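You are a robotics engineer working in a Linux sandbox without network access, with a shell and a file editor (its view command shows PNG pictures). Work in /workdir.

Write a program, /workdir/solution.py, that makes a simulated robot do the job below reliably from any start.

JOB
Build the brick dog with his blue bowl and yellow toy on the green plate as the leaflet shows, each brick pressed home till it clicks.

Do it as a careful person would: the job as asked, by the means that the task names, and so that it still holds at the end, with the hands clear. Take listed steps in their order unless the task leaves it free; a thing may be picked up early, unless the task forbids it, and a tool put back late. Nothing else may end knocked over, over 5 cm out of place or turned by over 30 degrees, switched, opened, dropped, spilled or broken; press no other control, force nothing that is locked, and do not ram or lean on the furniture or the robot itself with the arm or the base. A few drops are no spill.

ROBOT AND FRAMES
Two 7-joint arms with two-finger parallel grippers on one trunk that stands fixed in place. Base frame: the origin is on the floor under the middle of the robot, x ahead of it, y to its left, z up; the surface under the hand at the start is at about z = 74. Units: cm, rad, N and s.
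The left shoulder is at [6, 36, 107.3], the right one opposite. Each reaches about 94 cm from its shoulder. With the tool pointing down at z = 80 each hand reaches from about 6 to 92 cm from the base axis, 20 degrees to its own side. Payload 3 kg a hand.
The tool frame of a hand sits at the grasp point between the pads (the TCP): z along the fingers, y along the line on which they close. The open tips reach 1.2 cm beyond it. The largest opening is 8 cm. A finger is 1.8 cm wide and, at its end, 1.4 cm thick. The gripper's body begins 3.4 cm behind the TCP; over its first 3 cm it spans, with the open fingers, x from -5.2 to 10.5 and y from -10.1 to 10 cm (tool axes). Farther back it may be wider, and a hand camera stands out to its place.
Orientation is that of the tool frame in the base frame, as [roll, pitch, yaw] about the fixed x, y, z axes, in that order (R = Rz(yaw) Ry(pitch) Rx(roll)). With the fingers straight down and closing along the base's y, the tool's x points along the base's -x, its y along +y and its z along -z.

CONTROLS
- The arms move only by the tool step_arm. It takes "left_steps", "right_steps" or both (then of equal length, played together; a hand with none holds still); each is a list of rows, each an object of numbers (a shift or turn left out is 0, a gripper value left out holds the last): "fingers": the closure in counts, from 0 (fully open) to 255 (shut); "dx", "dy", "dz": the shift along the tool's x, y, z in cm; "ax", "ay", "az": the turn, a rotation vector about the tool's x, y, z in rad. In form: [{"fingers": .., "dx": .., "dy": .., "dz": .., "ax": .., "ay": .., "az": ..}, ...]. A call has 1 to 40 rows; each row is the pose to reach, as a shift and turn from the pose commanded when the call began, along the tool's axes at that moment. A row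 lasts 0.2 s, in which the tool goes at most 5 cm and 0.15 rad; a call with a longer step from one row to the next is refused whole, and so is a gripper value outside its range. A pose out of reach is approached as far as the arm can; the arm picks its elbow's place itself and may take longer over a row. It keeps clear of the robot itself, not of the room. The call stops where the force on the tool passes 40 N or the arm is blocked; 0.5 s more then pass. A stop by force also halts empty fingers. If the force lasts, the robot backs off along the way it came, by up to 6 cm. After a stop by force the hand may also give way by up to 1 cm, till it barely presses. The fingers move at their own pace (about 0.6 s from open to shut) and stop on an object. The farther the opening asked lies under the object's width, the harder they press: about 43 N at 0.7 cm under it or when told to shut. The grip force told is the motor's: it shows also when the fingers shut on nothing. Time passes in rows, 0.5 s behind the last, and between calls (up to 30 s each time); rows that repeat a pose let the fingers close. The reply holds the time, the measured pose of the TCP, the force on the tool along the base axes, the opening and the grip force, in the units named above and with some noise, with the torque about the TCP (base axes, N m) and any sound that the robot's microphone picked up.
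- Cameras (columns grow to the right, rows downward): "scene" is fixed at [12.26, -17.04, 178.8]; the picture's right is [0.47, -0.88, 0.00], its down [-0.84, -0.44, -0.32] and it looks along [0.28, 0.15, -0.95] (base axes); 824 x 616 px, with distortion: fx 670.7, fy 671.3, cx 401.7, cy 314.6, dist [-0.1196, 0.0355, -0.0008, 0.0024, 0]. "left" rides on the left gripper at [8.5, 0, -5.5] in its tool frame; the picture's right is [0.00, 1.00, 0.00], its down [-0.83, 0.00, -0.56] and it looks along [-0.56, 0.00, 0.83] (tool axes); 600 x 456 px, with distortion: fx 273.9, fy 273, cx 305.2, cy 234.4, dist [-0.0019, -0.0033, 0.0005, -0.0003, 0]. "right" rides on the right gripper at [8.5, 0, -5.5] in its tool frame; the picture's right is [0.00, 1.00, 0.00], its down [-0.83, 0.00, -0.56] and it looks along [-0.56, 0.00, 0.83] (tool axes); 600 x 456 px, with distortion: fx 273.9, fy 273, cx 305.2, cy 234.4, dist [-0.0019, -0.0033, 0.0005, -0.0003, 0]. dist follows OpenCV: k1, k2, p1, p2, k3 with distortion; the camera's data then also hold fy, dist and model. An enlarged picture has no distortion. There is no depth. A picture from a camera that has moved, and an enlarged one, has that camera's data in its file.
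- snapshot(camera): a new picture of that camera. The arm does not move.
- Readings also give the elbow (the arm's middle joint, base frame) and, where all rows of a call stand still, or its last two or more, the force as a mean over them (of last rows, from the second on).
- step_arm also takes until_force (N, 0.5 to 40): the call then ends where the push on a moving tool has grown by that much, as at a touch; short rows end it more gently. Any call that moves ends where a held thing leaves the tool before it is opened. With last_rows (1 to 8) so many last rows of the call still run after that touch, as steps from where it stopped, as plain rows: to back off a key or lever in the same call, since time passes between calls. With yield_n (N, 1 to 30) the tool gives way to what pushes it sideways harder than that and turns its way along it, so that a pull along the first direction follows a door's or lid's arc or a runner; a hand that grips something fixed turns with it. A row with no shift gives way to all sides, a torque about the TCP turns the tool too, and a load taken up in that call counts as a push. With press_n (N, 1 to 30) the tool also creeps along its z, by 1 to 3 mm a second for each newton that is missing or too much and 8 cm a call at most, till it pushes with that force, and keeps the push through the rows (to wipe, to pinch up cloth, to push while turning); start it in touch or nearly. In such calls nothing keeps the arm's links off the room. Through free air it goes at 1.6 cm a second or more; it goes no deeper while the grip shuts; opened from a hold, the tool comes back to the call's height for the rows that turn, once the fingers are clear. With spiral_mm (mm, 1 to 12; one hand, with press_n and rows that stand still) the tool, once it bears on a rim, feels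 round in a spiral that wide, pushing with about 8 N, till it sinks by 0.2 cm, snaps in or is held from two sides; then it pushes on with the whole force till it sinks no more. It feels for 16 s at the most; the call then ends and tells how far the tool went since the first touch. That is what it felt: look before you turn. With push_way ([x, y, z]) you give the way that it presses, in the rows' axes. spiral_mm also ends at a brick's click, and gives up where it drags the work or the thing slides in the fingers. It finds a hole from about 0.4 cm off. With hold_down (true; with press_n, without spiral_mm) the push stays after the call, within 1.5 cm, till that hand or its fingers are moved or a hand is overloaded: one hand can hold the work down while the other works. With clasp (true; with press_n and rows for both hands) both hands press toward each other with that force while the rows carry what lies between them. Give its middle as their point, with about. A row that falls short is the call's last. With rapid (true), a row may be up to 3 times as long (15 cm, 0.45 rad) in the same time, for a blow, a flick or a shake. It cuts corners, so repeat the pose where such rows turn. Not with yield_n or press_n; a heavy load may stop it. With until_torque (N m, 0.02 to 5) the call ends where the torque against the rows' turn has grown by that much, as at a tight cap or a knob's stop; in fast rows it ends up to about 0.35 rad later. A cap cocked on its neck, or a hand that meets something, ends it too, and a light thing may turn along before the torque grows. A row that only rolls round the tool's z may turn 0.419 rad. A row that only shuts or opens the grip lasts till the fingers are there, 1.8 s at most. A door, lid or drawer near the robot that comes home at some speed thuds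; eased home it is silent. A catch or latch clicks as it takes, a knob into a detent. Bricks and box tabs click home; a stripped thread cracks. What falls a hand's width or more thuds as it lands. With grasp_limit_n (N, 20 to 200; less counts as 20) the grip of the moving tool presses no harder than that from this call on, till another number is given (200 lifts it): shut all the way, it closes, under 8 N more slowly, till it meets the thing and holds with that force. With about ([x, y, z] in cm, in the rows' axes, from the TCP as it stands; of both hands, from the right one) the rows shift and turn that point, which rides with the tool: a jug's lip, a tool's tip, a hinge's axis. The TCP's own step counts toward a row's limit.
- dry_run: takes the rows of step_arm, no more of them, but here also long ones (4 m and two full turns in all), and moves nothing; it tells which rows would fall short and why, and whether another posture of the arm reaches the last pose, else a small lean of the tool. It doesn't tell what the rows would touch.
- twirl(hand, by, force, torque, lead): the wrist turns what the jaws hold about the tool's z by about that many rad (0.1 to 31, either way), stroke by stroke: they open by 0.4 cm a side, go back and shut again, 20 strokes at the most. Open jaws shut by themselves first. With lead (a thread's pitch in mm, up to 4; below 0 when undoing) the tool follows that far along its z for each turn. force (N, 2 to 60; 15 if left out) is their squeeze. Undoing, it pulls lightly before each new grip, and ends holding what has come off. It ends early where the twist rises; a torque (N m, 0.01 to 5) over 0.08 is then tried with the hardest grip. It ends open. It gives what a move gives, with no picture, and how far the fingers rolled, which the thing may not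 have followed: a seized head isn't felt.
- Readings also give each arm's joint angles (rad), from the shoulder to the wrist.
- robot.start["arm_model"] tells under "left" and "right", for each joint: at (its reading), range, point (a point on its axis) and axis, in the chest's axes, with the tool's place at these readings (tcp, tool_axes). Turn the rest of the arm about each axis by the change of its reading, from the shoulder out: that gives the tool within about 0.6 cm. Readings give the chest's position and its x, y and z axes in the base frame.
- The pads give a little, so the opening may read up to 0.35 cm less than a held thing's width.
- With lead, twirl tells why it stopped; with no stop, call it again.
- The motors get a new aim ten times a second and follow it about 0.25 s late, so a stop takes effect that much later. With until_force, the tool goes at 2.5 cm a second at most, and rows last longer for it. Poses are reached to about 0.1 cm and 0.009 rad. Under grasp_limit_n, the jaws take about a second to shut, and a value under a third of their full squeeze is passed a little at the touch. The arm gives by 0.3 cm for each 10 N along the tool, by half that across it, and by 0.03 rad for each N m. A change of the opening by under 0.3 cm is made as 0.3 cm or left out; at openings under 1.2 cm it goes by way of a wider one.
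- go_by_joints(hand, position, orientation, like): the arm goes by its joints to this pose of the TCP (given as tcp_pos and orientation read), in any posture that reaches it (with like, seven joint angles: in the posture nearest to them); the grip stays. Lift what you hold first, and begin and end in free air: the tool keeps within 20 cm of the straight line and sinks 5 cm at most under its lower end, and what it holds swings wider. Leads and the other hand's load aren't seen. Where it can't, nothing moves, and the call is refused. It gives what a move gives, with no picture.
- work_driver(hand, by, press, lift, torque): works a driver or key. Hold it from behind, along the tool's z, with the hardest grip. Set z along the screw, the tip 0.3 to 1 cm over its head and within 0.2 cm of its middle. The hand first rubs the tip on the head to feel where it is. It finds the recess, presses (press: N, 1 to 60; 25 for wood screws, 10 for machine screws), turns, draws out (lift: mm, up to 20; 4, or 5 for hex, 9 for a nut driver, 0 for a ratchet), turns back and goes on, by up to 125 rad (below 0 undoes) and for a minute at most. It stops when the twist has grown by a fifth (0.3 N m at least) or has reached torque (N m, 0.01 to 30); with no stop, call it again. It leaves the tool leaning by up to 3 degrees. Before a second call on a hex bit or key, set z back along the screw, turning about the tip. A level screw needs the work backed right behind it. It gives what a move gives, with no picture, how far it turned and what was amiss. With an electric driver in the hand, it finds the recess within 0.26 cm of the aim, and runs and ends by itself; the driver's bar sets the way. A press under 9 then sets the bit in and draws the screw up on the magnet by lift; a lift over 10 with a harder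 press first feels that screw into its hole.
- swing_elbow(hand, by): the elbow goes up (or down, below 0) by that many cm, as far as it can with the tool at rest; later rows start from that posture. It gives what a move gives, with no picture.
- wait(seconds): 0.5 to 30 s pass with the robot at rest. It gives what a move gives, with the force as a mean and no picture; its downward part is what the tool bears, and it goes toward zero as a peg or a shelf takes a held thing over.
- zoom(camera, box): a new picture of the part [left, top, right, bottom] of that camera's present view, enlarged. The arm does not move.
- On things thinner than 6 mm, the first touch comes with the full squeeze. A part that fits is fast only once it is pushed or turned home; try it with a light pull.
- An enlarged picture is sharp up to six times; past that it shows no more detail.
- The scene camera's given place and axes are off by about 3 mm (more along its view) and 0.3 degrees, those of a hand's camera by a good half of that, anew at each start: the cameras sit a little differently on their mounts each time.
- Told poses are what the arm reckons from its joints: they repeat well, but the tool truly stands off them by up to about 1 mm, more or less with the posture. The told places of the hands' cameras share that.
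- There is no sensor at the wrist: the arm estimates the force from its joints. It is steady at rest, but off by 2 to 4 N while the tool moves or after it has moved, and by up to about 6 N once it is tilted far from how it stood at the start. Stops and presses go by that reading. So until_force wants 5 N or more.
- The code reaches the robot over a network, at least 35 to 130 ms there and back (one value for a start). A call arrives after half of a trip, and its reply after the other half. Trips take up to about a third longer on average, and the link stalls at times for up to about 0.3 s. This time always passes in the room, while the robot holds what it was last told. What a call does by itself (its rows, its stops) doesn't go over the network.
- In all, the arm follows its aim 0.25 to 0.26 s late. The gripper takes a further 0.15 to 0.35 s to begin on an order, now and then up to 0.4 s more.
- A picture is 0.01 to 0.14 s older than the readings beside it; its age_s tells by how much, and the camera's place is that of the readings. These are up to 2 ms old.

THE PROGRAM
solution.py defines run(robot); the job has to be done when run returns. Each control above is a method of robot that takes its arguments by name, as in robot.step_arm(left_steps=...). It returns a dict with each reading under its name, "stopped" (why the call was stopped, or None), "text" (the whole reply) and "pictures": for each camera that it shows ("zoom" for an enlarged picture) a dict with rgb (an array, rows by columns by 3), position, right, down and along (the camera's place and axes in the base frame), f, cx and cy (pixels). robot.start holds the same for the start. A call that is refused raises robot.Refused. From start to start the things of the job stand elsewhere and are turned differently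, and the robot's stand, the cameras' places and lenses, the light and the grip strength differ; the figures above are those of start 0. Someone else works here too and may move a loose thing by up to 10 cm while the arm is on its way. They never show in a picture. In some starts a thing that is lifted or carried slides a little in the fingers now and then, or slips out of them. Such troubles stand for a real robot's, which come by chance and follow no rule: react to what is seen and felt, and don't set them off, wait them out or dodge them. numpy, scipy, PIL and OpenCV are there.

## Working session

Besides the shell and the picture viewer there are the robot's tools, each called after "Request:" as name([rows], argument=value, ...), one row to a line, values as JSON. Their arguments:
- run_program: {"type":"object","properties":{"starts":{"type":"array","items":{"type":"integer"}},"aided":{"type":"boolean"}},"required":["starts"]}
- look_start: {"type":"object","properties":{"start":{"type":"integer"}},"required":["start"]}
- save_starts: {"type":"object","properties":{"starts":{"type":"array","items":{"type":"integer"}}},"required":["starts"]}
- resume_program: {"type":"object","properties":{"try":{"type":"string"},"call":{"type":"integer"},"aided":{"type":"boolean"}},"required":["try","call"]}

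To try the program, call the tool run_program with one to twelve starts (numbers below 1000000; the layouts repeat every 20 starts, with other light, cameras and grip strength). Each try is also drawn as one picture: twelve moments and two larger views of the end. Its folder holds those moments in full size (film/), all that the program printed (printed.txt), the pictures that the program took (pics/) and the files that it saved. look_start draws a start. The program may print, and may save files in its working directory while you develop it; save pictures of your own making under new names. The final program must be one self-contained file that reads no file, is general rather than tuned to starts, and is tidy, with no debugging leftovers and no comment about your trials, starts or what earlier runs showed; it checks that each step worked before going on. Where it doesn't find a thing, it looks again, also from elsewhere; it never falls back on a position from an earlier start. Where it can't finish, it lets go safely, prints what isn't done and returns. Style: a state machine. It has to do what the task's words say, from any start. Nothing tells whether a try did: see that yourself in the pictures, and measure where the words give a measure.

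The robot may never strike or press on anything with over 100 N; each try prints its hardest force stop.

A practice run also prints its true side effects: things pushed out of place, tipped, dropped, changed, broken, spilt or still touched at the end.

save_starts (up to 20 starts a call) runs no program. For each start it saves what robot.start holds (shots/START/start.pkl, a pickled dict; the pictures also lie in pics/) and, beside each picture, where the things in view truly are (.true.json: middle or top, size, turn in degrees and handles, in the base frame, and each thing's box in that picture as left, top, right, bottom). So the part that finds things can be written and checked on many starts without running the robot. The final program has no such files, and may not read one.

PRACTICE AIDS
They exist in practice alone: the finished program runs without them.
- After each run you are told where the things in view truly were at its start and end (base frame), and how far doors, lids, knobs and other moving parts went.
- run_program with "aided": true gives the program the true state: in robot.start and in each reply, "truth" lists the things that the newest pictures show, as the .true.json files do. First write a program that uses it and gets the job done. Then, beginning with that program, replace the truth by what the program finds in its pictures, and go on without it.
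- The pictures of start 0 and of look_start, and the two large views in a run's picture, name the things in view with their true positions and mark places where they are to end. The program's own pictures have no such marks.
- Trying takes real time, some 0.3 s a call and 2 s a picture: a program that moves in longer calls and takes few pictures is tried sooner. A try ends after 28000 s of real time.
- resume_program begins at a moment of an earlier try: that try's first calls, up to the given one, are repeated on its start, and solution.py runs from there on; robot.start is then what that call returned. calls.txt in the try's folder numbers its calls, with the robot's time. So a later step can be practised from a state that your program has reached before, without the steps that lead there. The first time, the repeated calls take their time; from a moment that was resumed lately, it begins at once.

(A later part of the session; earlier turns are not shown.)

```bash
cd /workdir && cat build.sh && wc -l src/*
```

```text
#!/bin/bash
# build.sh [final]
cd /workdir
if [ "$1" = final ]; then cat src/[a-y]_*.py > solution.py; else cat src/[a-z]_*.py > solution.py; fi
python -m py_compile solution.py && wc -l solution.py
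   146 src/a_base.py
   125 src/b_shape.py
   181 src/c_view.py
   353 src/d_find.py
   179 src/e_model.py
   173 src/f_room.py
   253 src/g_arm.py
   170 src/h_plan.py
   655 src/i_job.py
   105 src/z_dev.py
  2340 total
```

```bash
cd /workdir && cat src/a_base.py src/b_shape.py src/c_view.py
```

```text
"""Builds the brick dog, his bowl and his toy on the green plate.

Lengths are in cm, angles in rad, forces in N. Poses are 4x4 matrices.
"""
from collections import Counter, namedtuple
from enum import Enum, auto
from functools import lru_cache
from itertools import product

import cv2
import numpy as np
from scipy.ndimage import distance_transform_edt
from scipy.spatial import KDTree
from scipy.spatial.transform import Rotation

# ---------------------------------------------------------------- the kit and the leaflet

TABLE = 74.0
PITCH = 1.6
BRICK, PLATE = 1.92, 0.64
PLAY = 0.04
STUD_HEIGHT, STUD_RADIUS, HOLE_RADIUS = 0.425, 0.47, 0.289
WALL, TUBE_RADIUS = 0.29, 0.65

# A kind of part: its studs along the dog, its studs across him and its height.
Kind = namedtuple("Kind", "colour along across height")
# A part in the model: its first column and row on the plate, and the height of its underside.
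Step = namedtuple("Step", "kind column row level")

BASE = Step(Kind("green", 12, 6, PLATE), 0, 0, 0.0)
STEPS = (
    Step(Kind("white", 2, 2, BRICK), 1, 2, PLATE),
    Step(Kind("white", 2, 2, BRICK), 7, 2, PLATE),
    Step(Kind("yellow", 2, 2, BRICK), 10, 0, PLATE),
    Step(Kind("blue", 2, 2, BRICK), 10, 4, PLATE),
    Step(Kind("orange", 2, 2, PLATE), 10, 4, PLATE + BRICK),
    Step(Kind("brown", 8, 2, PLATE), 1, 2, PLATE + BRICK),
    Step(Kind("brown", 4, 2, BRICK), 1, 2, 2 * PLATE + BRICK),
    Step(Kind("white", 2, 2, BRICK), 5, 2, 2 * PLATE + BRICK),
    Step(Kind("brown", 2, 2, BRICK), 7, 2, 2 * PLATE + BRICK),
    Step(Kind("black", 2, 2, PLATE), 3, 2, 2 * PLATE + 2 * BRICK),
    Step(Kind("red", 2, 2, PLATE), 7, 2, 2 * PLATE + 2 * BRICK),
    Step(Kind("brown", 1, 2, BRICK), 1, 2, 2 * PLATE + 2 * BRICK),
    Step(Kind("beige", 3, 2, BRICK), 7, 2, 3 * PLATE + 2 * BRICK),
    Step(Kind("white", 1, 2, PLATE), 1, 2, 2 * PLATE + 3 * BRICK),
    Step(Kind("black", 1, 2, PLATE), 9, 2, 3 * PLATE + 3 * BRICK),
    Step(Kind("brown", 2, 2, BRICK), 7, 2, 3 * PLATE + 3 * BRICK),
    Step(Kind("black", 1, 2, BRICK), 7, 2, 3 * PLATE + 4 * BRICK),
)
# The nose sits on the snout's overhang, so a hard push on it levers the snout off.
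SNOUT, NOSE = 12, 14
KINDS = tuple(dict.fromkeys(step.kind for step in STEPS))


def name_of(kind):
    small, large = sorted((kind.along, kind.across))
    return f"{kind.colour} {small}x{large} {'brick' if kind.height == BRICK else 'plate'}"


def size_of(kind):
    return np.array([kind.along * PITCH - PLAY, kind.across * PITCH - PLAY, kind.height])


def box_of(kind):
    """The lowest and the highest corner of a part, without its studs."""
    return size_of(kind) * [-0.5, -0.5, 0], size_of(kind) * [0.5, 0.5, 1]


def seat_of(step):
    """The middle of the part's underside, from the middle of the green plate's underside."""
    return np.array([(step.column + (step.kind.along - BASE.kind.along) / 2) * PITCH,
                     (step.row + (step.kind.across - BASE.kind.across) / 2) * PITCH, step.level])


# ---------------------------------------------------------------- poses

def pose_of(position=(0, 0, 0), turn=(0, 0, 0)):
    pose = np.eye(4)
    pose[:3, :3] = Rotation.from_rotvec(turn).as_matrix()
    pose[:3, 3] = position
    return pose


def flat_pose(x, y, z, yaw):
    return pose_of((x, y, z), (0, 0, yaw))


def inverse(pose):
    result = np.eye(4)
    result[:3, :3] = pose[:3, :3].T
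    result[:3, 3] = -pose[:3, :3].T @ pose[:3, 3]
    return result


def apply(pose, points):
    return np.asarray(points) @ pose[:3, :3].T + pose[:3, 3]


def offset(origin, pose):
    """The shift and the turn that lead from one pose to another, in the axes of the first."""
    relative = inverse(origin) @ pose
    return np.r_[relative[:3, 3], Rotation.from_matrix(relative[:3, :3]).as_rotvec()]


def moved(pose, change):
    return pose @ pose_of(change[:3], change[3:])


def shifted(pose, shift):
    return pose_of(shift) @ pose


def raised(pose, height):
    return shifted(pose, (0, 0, height))


def distance(pose, other):
    return float(np.linalg.norm(pose[:3, 3] - other[:3, 3]))


def yaw_of(pose):
    return float(np.arctan2(pose[1, 0], pose[0, 0]))


def levelled(pose):
    return flat_pose(*pose[:2, 3], TABLE, yaw_of(pose))


def hand_pose(position, heading, lean=0.0):
    """The tool pointing down, its camera looking along the heading; a lean above 0 lifts the camera."""
    return pose_of(position, (0, 0, heading)) @ pose_of(turn=(0, np.pi + lean, 0))


def heading_of(tool):
    return float(np.arctan2(-tool[0, 1], tool[1, 1]))


def wrap(angle, period=2 * np.pi):
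    return (angle + period / 2) % period - period / 2


def corners_of(low, high):
    return np.array([[x, y, z] for x in (low[0], high[0]) for y in (low[1], high[1])
                     for z in (low[2], high[2])], float)


# ---------------------------------------------------------------- shapes

def circle(count):
    angles = (np.arange(count) + 0.5) * 2 * np.pi / count
    return np.c_[np.cos(angles), np.sin(angles), np.zeros(count)]


class Shape:
    """Parts joined to one body, with points along the edges that a camera can see."""

    def __init__(self, parts, with_underside=False):
        self.boxes, studs, samples = [], [], []
        for index, (kind, seat) in enumerate(parts):
            low, high = seat + box_of(kind)[0] + [0, 0, PLAY], seat + box_of(kind)[1]
            self.boxes.append((low, high))
            studs.append(self._grid(kind.along, kind.across) + seat + [0, 0, kind.height])
            details = [self._rings(studs[-1] + [0, 0, STUD_HEIGHT - rounding], radius)
                       for radius, rounding in ((HOLE_RADIUS, 0), (STUD_RADIUS, 0.015))]
            if with_underside:
                tubes = self._grid(kind.along - 1, kind.across - 1) + seat + [0, 0, PLAY]
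                details += [self._rings(tubes, radius) for radius in (STUD_RADIUS, TUBE_RADIUS)]
                details += self._box_edges(low + [WALL, WALL, 0], (high - low - 2 * WALL) * [1, 1, 0])
            for is_detail, edges in enumerate((self._box_edges(low, high - low), details)):
                samples += [np.c_[points, tangents, np.tile((index, is_detail), (len(points), 1))] for points, tangents in edges]
        self.studs = np.concatenate(studs)
        samples = np.concatenate(samples)
        self.points, self.tangents = samples[:, :3], samples[:, 3:6]
        self.owner, self.is_detail = samples[:, 6].astype(int), samples[:, 7] > 0
        tops = self.studs[:, None] + circle(8) * STUD_RADIUS + [0, 0, STUD_HEIGHT - 0.02]
        self.outline = np.concatenate([*(corners_of(*box) for box in self.boxes), tops.reshape(-1, 3)])

    @staticmethod
    def _grid(columns, rows):
        places = [[i - (columns - 1) / 2, j - (rows - 1) / 2, 0] for i in range(columns) for j in range(rows)]
        return np.reshape(places, (-1, 3)) * PITCH

    @staticmethod
    def _rings(centres, radius):
        spokes = circle(14)
        return (centres[:, None] + spokes * radius).reshape(-1, 3), np.tile(np.cross([0, 0, 1], spokes), (len(centres), 1))

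    @staticmethod
    def _box_edges(low, size):
        for way in np.eye(3)[size > 0]:
            count = max(3, int(size @ way / 0.16))
            run = np.outer((np.arange(count) + 0.5) / count, size * way)
            for corner in np.unique(corners_of(low, low + size * (1 - way)), axis=0):
                yield corner + run, np.tile(way, (count, 1))

    def hides(self, points, eye):
        """Which of the points the body hides from the eye; all in the body's frame."""
        rays = eye - points
        rays[np.abs(rays) < 1e-9] = 1e-9
        hidden = np.zeros(len(points), bool)
        for low, high in self.boxes:
            a, b = (low + 0.008 - points) / rays, (high - 0.008 - points) / rays
            hidden |= np.maximum(np.minimum(a, b).max(1), 0) < np.minimum(np.maximum(a, b).min(1), 1)
        left = np.flatnonzero(~hidden)
        start, ray = points[left, None], rays[left, None]
        a = (self.studs[:, 2] - start[..., 2]) / ray[..., 2]
        b = a + (STUD_HEIGHT - 0.02) / ray[..., 2]
        first, last = np.maximum(np.minimum(a, b), 0), np.minimum(np.maximum(a, b), 1)
        to_stud = self.studs[:, :2] - start[..., :2]
        nearest = np.clip((to_stud * ray[..., :2]).sum(-1) / (ray[..., :2] ** 2).sum(-1), first, last)
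        miss = np.linalg.norm(to_stud - nearest[..., None] * ray[..., :2], axis=-1)
        hidden[left] = ((first < last) & (miss < STUD_RADIUS)).any(1)
        return hidden


@lru_cache(maxsize=None)
def part_shape(kind):
    return Shape([(kind, np.zeros(3))], with_underside=True)


@lru_cache(maxsize=None)
def model_shape(count):
    """The green plate with the first so many parts on it."""
    return Shape([(step.kind, seat_of(step)) for step in (BASE, *STEPS[:count])])


def finger_boxes(opening):
    """The palm, the pads and the links between them, as boxes in the tool's frame."""
    half = opening / 2
    yield corners_of((-2.5, -10.5, -5.0), (2.6, 10.5, -3.15))
    for side in (-1, 1):
        yield corners_of((-1.0, side * (half - 0.12), -0.6), (0.95, side * (half + 1.6), 1.22))
        yield corners_of((-1.05, side * (half + 0.6), -1.6), (1.05, side * (half + 2.1), 0.0))
        yield corners_of((-1.15, side * (half + 0.4), -3.4), (1.15, side * (half + 2.8), -1.2))


def box_points(low, high, step=0.7):
    """Points all over the faces of a box."""
    axes = [np.linspace(a, b, int(abs(b - a) / step) + 2) for a, b in zip(low, high)]
    grid = np.stack(np.meshgrid(*axes, indexing="ij"), -1)
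    outer = np.ones(grid.shape[:3], bool)
    outer[1:-1, 1:-1, 1:-1] = False
    return grid[outer]


@lru_cache(maxsize=None)
def part_points(kind):
    return box_points(*box_of(kind), 0.4)


HAND_BODY = np.concatenate([
    box_points((-2.4, -10.3, -7.0), (2.4, 10.3, -3.4)),
    box_points((-3.3, -10.3, -11.0), (3.3, 10.3, -7.0), 1.5),
    box_points((-5.3, -1.9, -8.0), (-2.4, 1.9, -4.0)),
    box_points((2.4, -1.5, -10.0), (10.8, 1.5, -4.3)),
    *(circle(40) * radius + [0, 0, z] for radius, z in ((10.0, -11.0), (10.0, -16.0), (7.0, -22.0))),
])
FINGERTIP = 1.2
FINGER = np.concatenate([
    box_points((-0.9, 0.0, -0.4), (0.9, 1.4, FINGERTIP), 0.45),
    box_points((-0.9, 0.0, -1.1), (0.9, 2.0, -0.7), 0.45),
    box_points((-1.1, 1.0, -3.4), (1.1, 2.6, -1.5)),
])


def hand_points(opening):
    """Points all over the hand, in the tool's frame."""
    finger = FINGER + [0, opening / 2, 0]
    return np.concatenate([HAND_BODY, finger, finger * [1, -1, 1]])


# ---------------------------------------------------------------- pictures

class View:
    """A picture without distortion, with the pose of its camera and a mask of what is not to be used."""

    def __init__(self, picture, pose):
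        rgb = np.ascontiguousarray(picture["rgb"])
        self.focal, self.middle = float(picture["f"]), np.array([picture["cx"], picture["cy"]], float)
        if picture.get("dist") is not None:
            ideal = np.array([[self.focal, 0, self.middle[0]], [0, self.focal, self.middle[1]], [0, 0, 1]])
            lens = ideal.copy()
            lens[1, 1] = picture.get("fy", self.focal)
            maps = cv2.initUndistortRectifyMap(lens, np.asarray(picture["dist"], float), None, ideal,
                                               rgb.shape[1::-1], cv2.CV_32FC1)
            rgb = cv2.remap(rgb, *maps, cv2.INTER_LINEAR, borderMode=cv2.BORDER_REPLICATE)
        self.rgb, self.pose = rgb, pose
        self.size = np.array(rgb.shape[1::-1])
        self.blocked = np.zeros(rgb.shape[:2], np.uint8)
        # Shapes, each with its pose, that may stand in front of what is looked for.
        self.covers = []
        self.smooth = cv2.GaussianBlur(rgb.astype(np.float32), (0, 0), 0.9)

    @property
    def eye(self):
        return self.pose[:3, 3]

    def project(self, points):
        local = apply(inverse(self.pose), points)
        return self.middle + self.focal * local[..., :2] / np.maximum(local[..., 2:], 0.5)

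    def on_level(self, pixels, z):
        """Where the rays through these pixels meet a level plane."""
        flat = (np.asarray(pixels, float) - self.middle) / self.focal
        rays = np.concatenate([flat, np.ones_like(flat[..., :1])], -1) @ self.pose[:3, :3].T
        return self.eye + rays * (z - self.eye[2]) / np.minimum(rays[..., 2:], -0.02)

    def scale_at(self, point):
        """Pixels to a centimetre at that point."""
        return self.focal / max(1.0, self.depths(point))

    def silhouette(self, points, grow=0):
        mask = np.zeros_like(self.blocked)
        hull = cv2.convexHull(np.clip(self.project(points), -60000, 60000).astype(np.float32))
        hull = np.round(hull * 8).astype(np.int32)
        cv2.fillConvexPoly(mask, hull, 1, shift=3)
        if grow:
            cv2.polylines(mask, [hull], True, 1, 2 * grow + 1, shift=3)
        return mask

    def depths(self, points):
        return apply(inverse(self.pose), points)[..., 2]

    def silhouette_ahead(self, corners, grow=0):
        """The silhouette of a convex body that may reach behind the camera."""
        depths = self.depths(corners) - 4.0
        ahead, behind = depths > 0, depths <= 0
        shares = depths[ahead, None] / (depths[ahead, None] - depths[behind])
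        cuts = corners[ahead, None] + shares[..., None] * (corners[behind] - corners[ahead, None])
        points = np.concatenate([corners[ahead], cuts.reshape(-1, 3)])
        return self.silhouette(points, grow) if len(points) > 2 else np.zeros_like(self.blocked)

    def block(self, points, grow=2):
        self.blocked |= self.silhouette(points, grow)

    def shows(self, pixels, margin=3):
        inside = ((pixels >= margin) & (pixels < self.size - 1 - margin)).all(-1)
        columns, rows = np.moveaxis(np.clip(np.round(pixels), 0, self.size - 1).astype(int), -1, 0)
        return inside & (self.blocked[rows, columns] == 0)

    def shows_whole(self, mask):
        """Whether next to nothing of the patch can be cut off."""
        wider = cv2.dilate(np.pad(np.uint8(mask), 4), np.ones((7, 7), np.uint8))
        return self.shows(pixels_of(wider > cv2.erode(wider, None)) - 4, 0).mean() > 0.9

    def sample(self, image, pixels):
        return cv2.remap(image, pixels.astype(np.float32), None, cv2.INTER_LINEAR, borderMode=cv2.BORDER_REPLICATE)


def camera_pose(picture):
    pose = np.eye(4)
    axes = np.column_stack([picture["right"], picture["down"], picture["along"]])
    pose[:3, :3] = Rotation.from_matrix(axes).as_matrix()
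    pose[:3, 3] = picture["position"]
    return pose


# ---------------------------------------------------------------- fitting a shape to the edges in pictures

Fit = namedtuple("Fit", "pose support")


class Edges:
    """The edge points of a shape that one view shows."""

    def __init__(self, view, shape, pose, owners=None, most=1500):
        self.view = view
        chosen = np.flatnonzero(view.shows(view.project(apply(pose, shape.points))))
        if owners is not None:
            chosen = chosen[np.isin(shape.owner[chosen], owners)]
        chosen = chosen[~shape.hides(shape.points[chosen], apply(inverse(pose), view.eye))]
        count = len(chosen)
        for cover, place in view.covers:
            chosen = chosen[~cover.hides(apply(inverse(place) @ pose, shape.points[chosen]), apply(inverse(place), view.eye))]
        self.uncovered = len(chosen) / max(1, count)
        if len(chosen) > most:
            chosen = chosen[np.linspace(0, len(chosen) - 1, most).astype(int)]
        self.points, self.tangents = shape.points[chosen], shape.tangents[chosen]
        self.is_detail = shape.is_detail[chosen]
        self.scale = view.scale_at(apply(pose, self.points.mean(0))) if len(chosen) else 1.0

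    def project(self, pose):
        """The points in the picture and the normals of their edges."""
        pixels = self.view.project(apply(pose, self.points))
        way = self.view.project(apply(pose, self.points + 0.01 * self.tangents)) - pixels
        way /= np.maximum(np.linalg.norm(way, axis=1, keepdims=True), 1e-9)
        return pixels, way[:, ::-1] * [1, -1]

    def slopes(self, pixels, normals, reach):
        """How steeply the colour changes along each normal, from -reach to reach pixels, and the grain there."""
        steps = np.arange(-reach - 1, reach + 2)
        profile = self.view.sample(self.view.smooth, pixels[:, None] + steps[:, None] * normals[:, None])
        return np.linalg.norm(profile[:, 2:] - profile[:, :-2], axis=-1), 2.0 + 0.02 * profile[:, 1:-1].mean(-1)

    def match(self, pixels, normals, width):
        """For each point the distance to the likeliest edge within about that width, and its strength."""
        reach = int(np.ceil(2.2 * width)) + 1
        slopes, grain = self.slopes(pixels, normals, reach)
        steps = np.arange(-reach + 1, reach)
        inner = slopes[:, 1:-1]
        peaks = inner / grain[:, 1:-1] * ((inner >= slopes[:, :-2]) & (inner > slopes[:, 2:]))
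        best = (np.sqrt(peaks) * np.exp(-0.5 * (steps / width) ** 2)).argmax(1)
        rows = np.arange(len(best))
        before, at, after = (slopes[rows, best + k] for k in range(3))
        between = np.clip(0.5 * (before - after) / np.minimum(before - 2 * at + after, -1e-6), -0.5, 0.5)
        strength = peaks[rows, best]
        return steps[best] + between, np.clip((strength - 0.8) / 2.5, 0, 1)

    def jacobian(self, pose, pixels, normals):
        return np.column_stack([
            ((self.view.project(apply(moved(pose, 1e-4 * unit), self.points)) - pixels) * normals).sum(1) / 1e-4
            for unit in np.eye(6)])

    def agreement(self, pose):
        """For each point, from 0 to 1, how plainly the picture has an edge there."""
        tolerance = max(1.0, 0.035 * self.scale)
        miss, strength = self.match(*self.project(pose), 1.5 * tolerance)
        return strength * np.exp(-0.5 * (miss / tolerance) ** 2)


def fit_edges(views, shape, guess, spread, reach=0.25, prior=None, owners=None):
    """Moves the shape from the guess till its edges lie on those in the views.

    spread: how far the pose may stand off the prior (the guess by default), along and about its own axes.
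    """
    pose, prior = guess, guess if prior is None else prior
    stiffness = np.diag(1 / np.square(spread))
    sets = []
    for round_, width in enumerate(np.geomspace(reach, 0.025, 8)):
        if round_ in (0, 4):
            sets = [edges for edges in (Edges(view, shape, pose, owners) for view in views) if len(edges.points) > 10]
        if not sets:
            return Fit(guess, 0.0)
        slopes, misses, strengths, widths = [], [], [], []
        for edges in sets:
            pixels, normals = edges.project(pose)
            in_pixels = max(1.2, width * edges.scale)
            miss, strength = edges.match(pixels, normals, in_pixels)
            slopes.append(edges.jacobian(pose, pixels, normals))
            misses.append(miss)
            strengths.append(strength)
            widths.append(np.full(len(miss), in_pixels))
        slopes, misses, strengths, widths = map(np.concatenate, (slopes, misses, strengths, widths))
        away, change = offset(prior, pose), np.zeros(6)
        for _ in range(4):
            weights = strengths / (1 + ((misses - slopes @ change) / (0.5 * widths)) ** 2) ** 2 / widths ** 2 / 4
            information = slopes.T @ (slopes * weights[:, None])
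            change = np.linalg.solve(information + stiffness, slopes.T @ (weights * misses) - stiffness @ away)
        pose = moved(pose, change)
    return Fit(pose, float(np.concatenate([edges.agreement(pose) for edges in sets]).mean()))
```

```bash
cd /workdir && cat src/d_find.py
```

```text
# ---------------------------------------------------------------- colours

# Each colour against the table's, in logarithms: red over green, blue over green, brightness. A colour is given
# as it looks in full light, in the shade and with a sheen on it.
COLOURS = {
    "white": [(0.21, -0.13, 0.4), (0.21, -0.13, -0.3)],
    "black": [(0.21, -0.11, -2.3), (0.12, -0.06, -1.4)],
    "beige": [(0.3, -0.38, 0.3), (0.36, -0.52, -0.5)],
    "yellow": [(0.55, -1.4, -0.2), (0.68, -1.75, -1.0), (0.45, -0.9, 0.1)],
    "orange": [(0.95, -1.15, -0.35), (1.25, -1.35, -1.0), (0.7, -0.7, 0.05)],
    "brown": [(0.8, -0.65, -1.1), (0.68, -0.42, -1.9), (0.5, -0.33, -0.85)],
    "red": [(2.05, -0.23, -1.2), (1.4, -0.2, -1.7), (1.2, -0.18, -0.5)],
    "blue": [(-0.7, 0.78, -0.9), (-0.35, 0.8, -1.7), (-0.3, 0.4, -0.4)],
    "green": [(-1.05, -0.95, -1.0), (-0.6, -0.65, -1.8), (-0.35, -0.4, -0.4)],
}
COLOUR_NAMES = list(COLOURS)
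COLOUR_WEIGHTS = np.float32([1.0, 1.0, 0.22])


def colour_distances(tints):
    """For each tint, how far it lies from each of the colours."""
    return np.stack([np.min([np.square((tints - np.float32(look)) * COLOUR_WEIGHTS).sum(-1) for look in looks], 0)
                     for looks in COLOURS.values()], -1) ** 0.5


class Tints:
    """A view's pixels against the table's colour: which show bare table, and the colours of the others."""

    def __init__(self, view, table_tint=None):
        self.view = view
        tone = np.log(view.smooth + 8)
        self.steepness = cv2.morphologyEx(tone, cv2.MORPH_GRADIENT, np.ones((5, 5), np.uint8)).max(-1)
        tints = np.dstack([tone[..., 0] - tone[..., 1], tone[..., 2] - tone[..., 1], tone.mean(-1)])
        red, blue, light = np.moveaxis(tints, -1, 0)
        likely = (view.blocked == 0) & (light > 3.9) & (blue - red > 0.11) & (blue - red < 0.7) & (blue > -0.08)
        if table_tint is not None:
            likely &= np.hypot(red - table_tint[0], blue - table_tint[1]) < 0.1
        if likely.mean() > 0.02:
            table_tint = np.median(tints[likely], 0)
        self.table_tint = (-0.2, 0.08, 4.9) if table_tint is None else table_tint
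        tints -= np.float32(self.table_tint)
        apart = np.hypot(red, blue)
        light -= self._smoothed(light, (apart < 0.07) & (light > -1.2) & (view.blocked == 0))
        self.tints = tints
        shadow = (light < -0.15) & (light > -1.0) & (apart < 0.11 - 0.14 * light)
        self.shady = (light < -0.5) & (light > -1.7) & (apart < 0.3)
        self.bare = ((apart < 0.115) & (light > -1.0) | shadow) & (view.blocked == 0)
        self.filled = cv2.morphologyEx((~self.bare & (view.blocked == 0)).astype(np.uint8), cv2.MORPH_OPEN,
                                       np.ones((3, 3), np.uint8)) > 0
        self.labels = np.full(view.blocked.shape, -1, np.int8)
        self.labels[self.filled] = colour_distances(tints[self.filled]).argmin(-1)

    @staticmethod
    def _smoothed(values, known):
        small = [cv2.resize(np.float32(layer), None, fx=0.125, fy=0.125, interpolation=cv2.INTER_AREA)
                 for layer in (values * known, known)]
        total, weight = (cv2.GaussianBlur(layer, (0, 0), 3) + 0.02 * cv2.GaussianBlur(layer, (0, 0), 12)
                         for layer in small)
        return cv2.resize(total / (weight + 1e-4), values.shape[::-1])

    def of(self, colour):
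        return self.labels == COLOUR_NAMES.index(colour)

    def blobs(self, wanted, least=1.5):
        """The thick patches of so many cm^2 within a mask that are no bare table, each with its pixels to a cm."""
        size = int(0.5 * self.view.scale_at(self.view.on_level(self.view.size / 2, TABLE + 1))) | 1
        joined = cv2.morphologyEx(np.uint8(self.filled & wanted), cv2.MORPH_CLOSE, np.ones((size, size), np.uint8))
        for rough, scale in self._patches(joined * wanted, least):
            for patch, scale in self._patches(thick_part(filled_in(rough), 0.4 * least ** 0.5 * scale + 0.5), least):
                if self.sharpness(patch) > 0.3 and self.of("green")[patch].mean() < 0.5:
                    yield patch, scale

    def _patches(self, mask, least):
        count, labels, stats, middles = cv2.connectedComponentsWithStats(np.uint8(mask), connectivity=4)
        for index in range(1, count):
            scale = self.view.scale_at(self.view.on_level(middles[index], TABLE + 1))
            if stats[index, cv2.CC_STAT_AREA] > least * scale ** 2:
                yield labels == index, scale

    def sharpness(self, patch):
        """How abruptly the patch ends. Glare on the table fades out, a part does not."""
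        rim = patch & (cv2.erode(np.uint8(patch), np.ones((3, 3), np.uint8)) == 0)
        rim &= cv2.dilate(self.view.blocked, np.ones((7, 7), np.uint8)) == 0
        return np.percentile(self.steepness[rim], 80) if rim.any() else 0.0

    def colour_cost(self, colour, mask):
        """How far the mask is from showing that colour. Glare whitens any part, so it takes more to pass as white."""
        misses = colour_distances(self.tints[mask])
        index = COLOUR_NAMES.index(colour)
        return float(np.percentile(misses[:, index] - 0.7 * misses.min(1), 70 if colour == "white" else 35))


def filled_in(mask):
    contours, _ = cv2.findContours(mask.astype(np.uint8), cv2.RETR_EXTERNAL, cv2.CHAIN_APPROX_SIMPLE)
    return cv2.drawContours(np.zeros(mask.shape, np.uint8), contours, -1, 1, cv2.FILLED) > 0


def thick_part(mask, radius):
    """The mask without what is too thin for a disc of that radius."""
    core = distance_transform_edt(np.pad(mask, 1))[1:-1, 1:-1] > radius
    return mask & (distance_transform_edt(~core) < 2 * radius) if core.any() else core


def pixels_of(mask):
    return np.argwhere(mask)[:, ::-1].astype(float)


def hull_of(mask):
    return cv2.convexHull(cv2.findNonZero(np.uint8(mask)))[:, 0].astype(float)


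# ---------------------------------------------------------------- loose parts

GRID = 0.1
# The scores from which a part counts as recognised, as surely so, and as surely so even though it lies tilted.
LIKELY, SURE, CERTAIN = 0.5, 0.62, 0.7


class Thing:
    """Something that lies about: a part of a known kind, or, with no kind, a lump to keep clear of."""

    def __init__(self, kind, pose, outline, score=0.0):
        self.kind, self.pose, self.outline, self.score = kind, pose, outline, score
        self.inspected = False

    @property
    def centre(self):
        return (self.outline.min(0) + self.outline.max(0)) / 2

    @property
    def upright(self):
        """Whether it is a part that stands on the table with its studs up."""
        return self.kind is not None and self.pose[2, 2] > 0.997 and self.pose[2, 3] < TABLE + 0.45

    @property
    def placed(self):
        """Whether its pose is known well enough to reach for it."""
        return self.kind is not None and self.score > (LIKELY if self.upright else CERTAIN)


def part_at(kind, pose, score=1.0):
    return Thing(kind, pose, apply(pose, part_shape(kind).outline), score)


def rests_of(kind, step=np.pi / 2):
    """The part's tilts about each of its axes in such steps, upright first, each set on the level through the origin."""
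    angles = np.arange(step, np.pi - 0.01, step)
    turns = [pose_of(), pose_of(turn=(np.pi, 0, 0))] + [pose_of(turn=(angle, 0, 0)) for angle in angles]
    if kind.along != kind.across:
        turns += [pose_of(turn=(0, angle, 0)) for angle in angles]
    turns += [pose_of(turn=(np.pi / 2, 0, 0)) @ flat_pose(0, 0, 0, angle)
              for angle in angles[angles < (np.pi / 4 if kind.along == kind.across else np.pi / 2 - 0.01)]]
    for turn in turns:
        points = apply(turn, np.r_[part_shape(kind).outline, [[0, 0, 0]]])
        low, high = points.min(0), points.max(0)
        yield shifted(turn, (-(low[0] + high[0]) / 2, -(low[1] + high[1]) / 2, -low[2]))


def doubled(ways):
    """Directions with their angles doubled, so that opposite ones agree, and their lengths squared."""
    return np.stack([ways[..., 0] ** 2 - ways[..., 1] ** 2, 2 * ways[..., 0] * ways[..., 1]], -1)


def shares_of(places):
    """Weights under which edges that are seen end-on or behind each other count no more than their length."""
    return 1 / KDTree(places).query_ball_point(places, 0.11, return_length=True)


def edge_field(view, mask, level):
    """The edges round the mask as if they lay on a level plane: a grid of their directions, and its first corner."""
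    foot = view.on_level(hull_of(mask), level)[:, :2]
    origin = foot.min(0) - 1.5
    cells = np.moveaxis(np.indices(np.int32(np.minimum(np.ptp(foot, axis=0) + 3, 30) / GRID)), 0, -1)
    pixels = view.project(np.dstack([origin + cells * GRID, np.full(cells.shape[:2], level)]))
    blur = 0.5 * GRID * view.scale_at(np.r_[foot.mean(0), level])
    tone = np.log(view.sample(cv2.GaussianBlur(view.smooth, (0, 0), blur), pixels) + 25)
    field = doubled(np.stack(np.gradient(tone, axis=(0, 1)), -1)).mean(2)
    near = cv2.dilate(view.sample(np.uint8(mask), pixels), np.ones((7, 7), np.uint8)) * view.shows(pixels)
    return np.float32(field / (np.linalg.norm(field, axis=-1, keepdims=True) + 0.03 ** 2) * near[..., None]), origin


def sweep(view, mask, kind, rest, floor=TABLE):
    """Slides the part over the mask in every turn. Gives how well its edges meet those seen at best, and its pose."""
    shape = part_shape(kind)
    level = floor + apply(rest, shape.outline)[:, 2].max() - 0.2
    if level > view.eye[2] - 3:
        return 0.0, None
    field, origin = edge_field(view, mask, level)
    middle = origin + np.array(field.shape[:2]) * GRID / 2
    period = 2 * np.pi if abs(rest[2, 2]) < 0.999 else np.pi / 2 if kind.along == kind.across else np.pi
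    best, best_pose = 0.1, None
    for yaw in np.arange(0, period, 0.4 / np.linalg.norm(size_of(kind))):
        pose = flat_pose(*middle, floor, yaw) @ rest
        seen = ~shape.hides(shape.points, apply(inverse(pose), view.eye))
        places, ahead = (view.on_level(view.project(apply(pose, points[seen])), level)[:, :2]
                         for points in (shape.points, shape.points + 0.01 * shape.tangents))
        ways = (ahead - places) / np.maximum(np.linalg.norm(ahead - places, axis=1, keepdims=True), 1e-9)
        cells = np.int32(np.round((places - places.min(0)) / GRID))
        if (cells.max(0) < field.shape[:2]).all():
            template = np.zeros((*(cells.max(0) + 1), 2), np.float32)
            shares = shares_of(places)
            np.add.at(template, tuple(cells.T), -doubled(ways) * shares[:, None] / (shares.sum() + 15))
            _, match, _, corner = cv2.minMaxLoc(cv2.matchTemplate(field, template, cv2.TM_CCORR))
            if match > best:
                best, best_pose = match, shifted(pose, (*(origin + np.array(corner[::-1]) * GRID - places.min(0)), 0))
    return best, best_pose


def appraise(tints, mask, kind, pose, whole=True):
    """The part in that pose, with a score for its edges, its colour and how much of the mask it covers."""
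    view, part = tints.view, part_at(kind, pose, 0.0)
    edges = Edges(view, part_shape(kind), pose)
    if whole or not any(other.colour == kind.colour and other.along > kind.along for other in KINDS):
        shown = view.shows(view.project(part.outline)).mean() > 0.6
    else:
        shown = view.shows(view.project(part.outline[:, None] + 0.7 * circle(4))).mean() > 0.97
    if len(edges.points) > 20 and shown:
        own = (view.silhouette(part.outline) > 0) & (view.blocked == 0)
        around = view.silhouette(part.outline, int(PITCH * edges.scale)) > 0
        agreement, shares = edges.agreement(pose), shares_of(edges.project(pose)[0] / edges.scale)
        if 0.2 < edges.is_detail.mean() < 1:
            plain = min(np.average(agreement, weights=shares * ~edges.is_detail),
                        np.average(agreement, weights=shares * edges.is_detail) + 0.2)
        else:
            plain = np.average(agreement, weights=shares) - 0.1
        alike = (mask & ~own & tints.of(kind.colour) & ~tints.shady).sum()
        spill = (1 if whole else 3) * alike + 0.3 * (mask & around & ~own).sum()
        covered = (own.sum() - 0.5 * (own & ~mask).sum()) / (own.sum() + spill)
        part.score = 0.7 * plain * min(1, 0.4 + 0.75 * edges.uncovered) + 0.3 * covered - tints.colour_cost(kind.colour, own)
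    return part


def best_of(parts, least):
    return max((part for part in parts if part.score > least), key=lambda part: part.score, default=None)


def flipped(kind, pose):
    """The part in the same place with its studs the other way."""
    return pose @ pose_of((0, 0, kind.height), (np.pi, 0, 0))


def recognise(tints, mask, whole):
    """The part on the table that best explains the mask or a piece of it, or None. Unless whole, the mask is cut off."""
    view = tints.view
    scale = view.scale_at(view.on_level(hull_of(mask).mean(0), TABLE + 1))
    areas = (colour_distances(tints.tints[mask]) < 0.3).sum(0) / scale ** 2
    kinds = [kind for kind in KINDS if areas[COLOUR_NAMES.index(kind.colour)] > 0.25 * kind.along * kind.across]
    parts = []
    for rests in (slice(0, 1), slice(1, None)):
        for kind, rest in ((kind, rest) for kind in kinds for rest in list(rests_of(kind))[rests]):
            _, guess = sweep(view, mask, kind, rest)
            for pose in [] if guess is None else [guess] if abs(guess[2, 2]) > 0.5 else [guess, flipped(kind, guess)]:
                upward = np.abs(pose[2, :3])
                fit = fit_edges([view], part_shape(kind), pose, np.r_[0.4 - 0.3 * upward, 0.004 + 0.15 * upward], 0.15)
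                if abs(fit.pose[2, 3] - pose[2, 3]) < 0.5:
                    parts.append(appraise(tints, mask, kind, fit.pose, whole))
                    parts[-1].score -= 0.04 * (not parts[-1].upright)
        if best_of(parts, 0.8) or not whole:
            break
    return best_of(parts, LIKELY if whole else SURE)


def near_misses(kind, pose):
    """Poses that the edges of a part in this one are easily mistaken for."""
    middle = pose_of((0, 0, kind.height / 2))
    turned = [pose @ middle @ pose_of(turn=turn) @ inverse(middle) for turn in np.r_[0.4 * np.eye(3), -0.4 * np.eye(3)]]
    return [flipped(kind, pose), *turned, *(pose @ pose_of((shift, 0, 0)) for shift in (-PITCH, PITCH) if kind.along > 2)]


def recognise_fallen(tints, mask, kind, floors, guesses, doubt):
    """The part of that kind that best explains the mask, lying anyhow at about one of these heights or as guessed.

    doubt gives what is to be taken off the score of a part for the place that it is in.
    """
    def fitted(pose):
        for reach in (0.25, 0.1):
            pose = fit_edges([tints.view], part_shape(kind), pose, np.repeat((0.6, 0.2), 3), reach).pose
        part = appraise(tints, mask, kind, pose)
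        part.score -= doubt(part)
        return part

    swept = [sweep(tints.view, mask, kind, rest, floor) for floor in floors for rest in rests_of(kind, np.pi / 10)]
    swept = [pose for _, pose in sorted(swept, key=lambda guess: -guess[0])[:12] if pose is not None]
    parts, tried = [fitted(pose) for pose in (*guesses, *swept, *(flipped(kind, pose) for pose in swept))], []
    for _ in range(5):
        fresh = [part for part in parts if all(np.abs(offset(part.pose, pose)).max() > 0.15 for pose in tried)]
        if not best_of(fresh, 0.25) or best_of(parts, 0.85):
            break
        tried.append(best_of(fresh, 0.25).pose)
        parts += [fitted(pose) for pose in near_misses(kind, tried[-1])]
    return best_of(parts, LIKELY)


def lump_of(view, mask):
    """Room enough for whatever the mask shows, if it is no higher than a brick."""
    foot = view.on_level(hull_of(mask), TABLE + 0.6)[:, :2]
    outline = np.concatenate([np.c_[foot, np.full(len(foot), z)] for z in (TABLE, TABLE + BRICK + STUD_HEIGHT)])
    return Thing(None, flat_pose(*foot.mean(0), TABLE, 0), outline)


# ---------------------------------------------------------------- the table and the leaflet

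class Plan:
    """What the views show of the table's top, on a grid in the base frame."""

    CELL, ORIGIN, SIZE = 0.25, np.array([10.0, -105.0]), (440, 800)

    def __init__(self, all_tints):
        cells = np.dstack(np.meshgrid(*(np.arange(n) for n in self.SIZE), indexing="ij"))
        self.places = np.dstack([self.ORIGIN + cells * self.CELL, np.full(self.SIZE, TABLE)])
        self.bare, self.white = np.zeros(self.SIZE, bool), np.zeros(self.SIZE, bool)
        for tints in all_tints:
            pixels = tints.view.project(self.places)
            seen = tints.view.shows(pixels)
            self.bare |= seen & (tints.view.sample(np.float32(tints.bare), pixels) > 0.5)
            self.white |= seen & (tints.view.sample(np.float32(tints.of("white")), pixels) > 0.5)
        self.bare = largest_patch(cv2.morphologyEx(np.uint8(self.bare), cv2.MORPH_OPEN, np.ones((5, 5), np.uint8)))

    def table(self):
        """The outline of the table."""
        return cv2.convexHull(np.float32(self.places[self.bare][:, :2]))[:, 0]

    def leaflet(self):
        """The pose of the middle of the leaflet's lower edge, with x pointing behind it, or None."""
        inside = np.zeros(self.SIZE, np.uint8)
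        cv2.fillConvexPoly(inside, np.int32((self.table() - self.ORIGIN) / self.CELL)[:, ::-1], 1)
        inside = cv2.erode(inside, np.ones((21, 21), np.uint8)) > 0
        paper = largest_patch(self.white & ~self.bare & inside)
        rim = self.places[paper & (cv2.dilate(np.uint8(self.bare), np.ones((3, 3), np.uint8)) > 0)][:, :2]
        if len(rim) < 60:
            return None
        best = (0,)
        for yaw in np.radians(np.arange(-55, 55, 0.5)):
            depth = rim @ [np.cos(yaw), np.sin(yaw)]
            counts = np.convolve(np.bincount(np.int32((depth - depth.min()) / 0.25)), np.ones(3), "same")
            best = max(best, (counts.max(), yaw, depth.min() + (counts.argmax() + 0.5) * 0.25))
        _, yaw, depth = best
        back, side = np.array([np.cos(yaw), np.sin(yaw)]), np.array([-np.sin(yaw), np.cos(yaw)])
        along = rim[np.abs(rim @ back - depth) < 0.8] @ side
        if np.ptp(along) < 25:
            return None
        return flat_pose(*(back * (depth - 0.6) + side * (along.min() + along.max()) / 2), TABLE, yaw)


def largest_patch(mask):
    count, labels, stats, _ = cv2.connectedComponentsWithStats(np.uint8(mask))
    return labels == 1 + stats[1:, cv2.CC_STAT_AREA].argmax() if count > 1 else np.zeros(mask.shape, bool)


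LEAFLET_SLOPE = 26.6 / 13.2
LEAFLET = np.array([[x, y, z] for x, z in ((0, 0), (13.2, 26.6), (19.5, 26.6), (19.5, 0)) for y in (-21.2, 21.2)])
```

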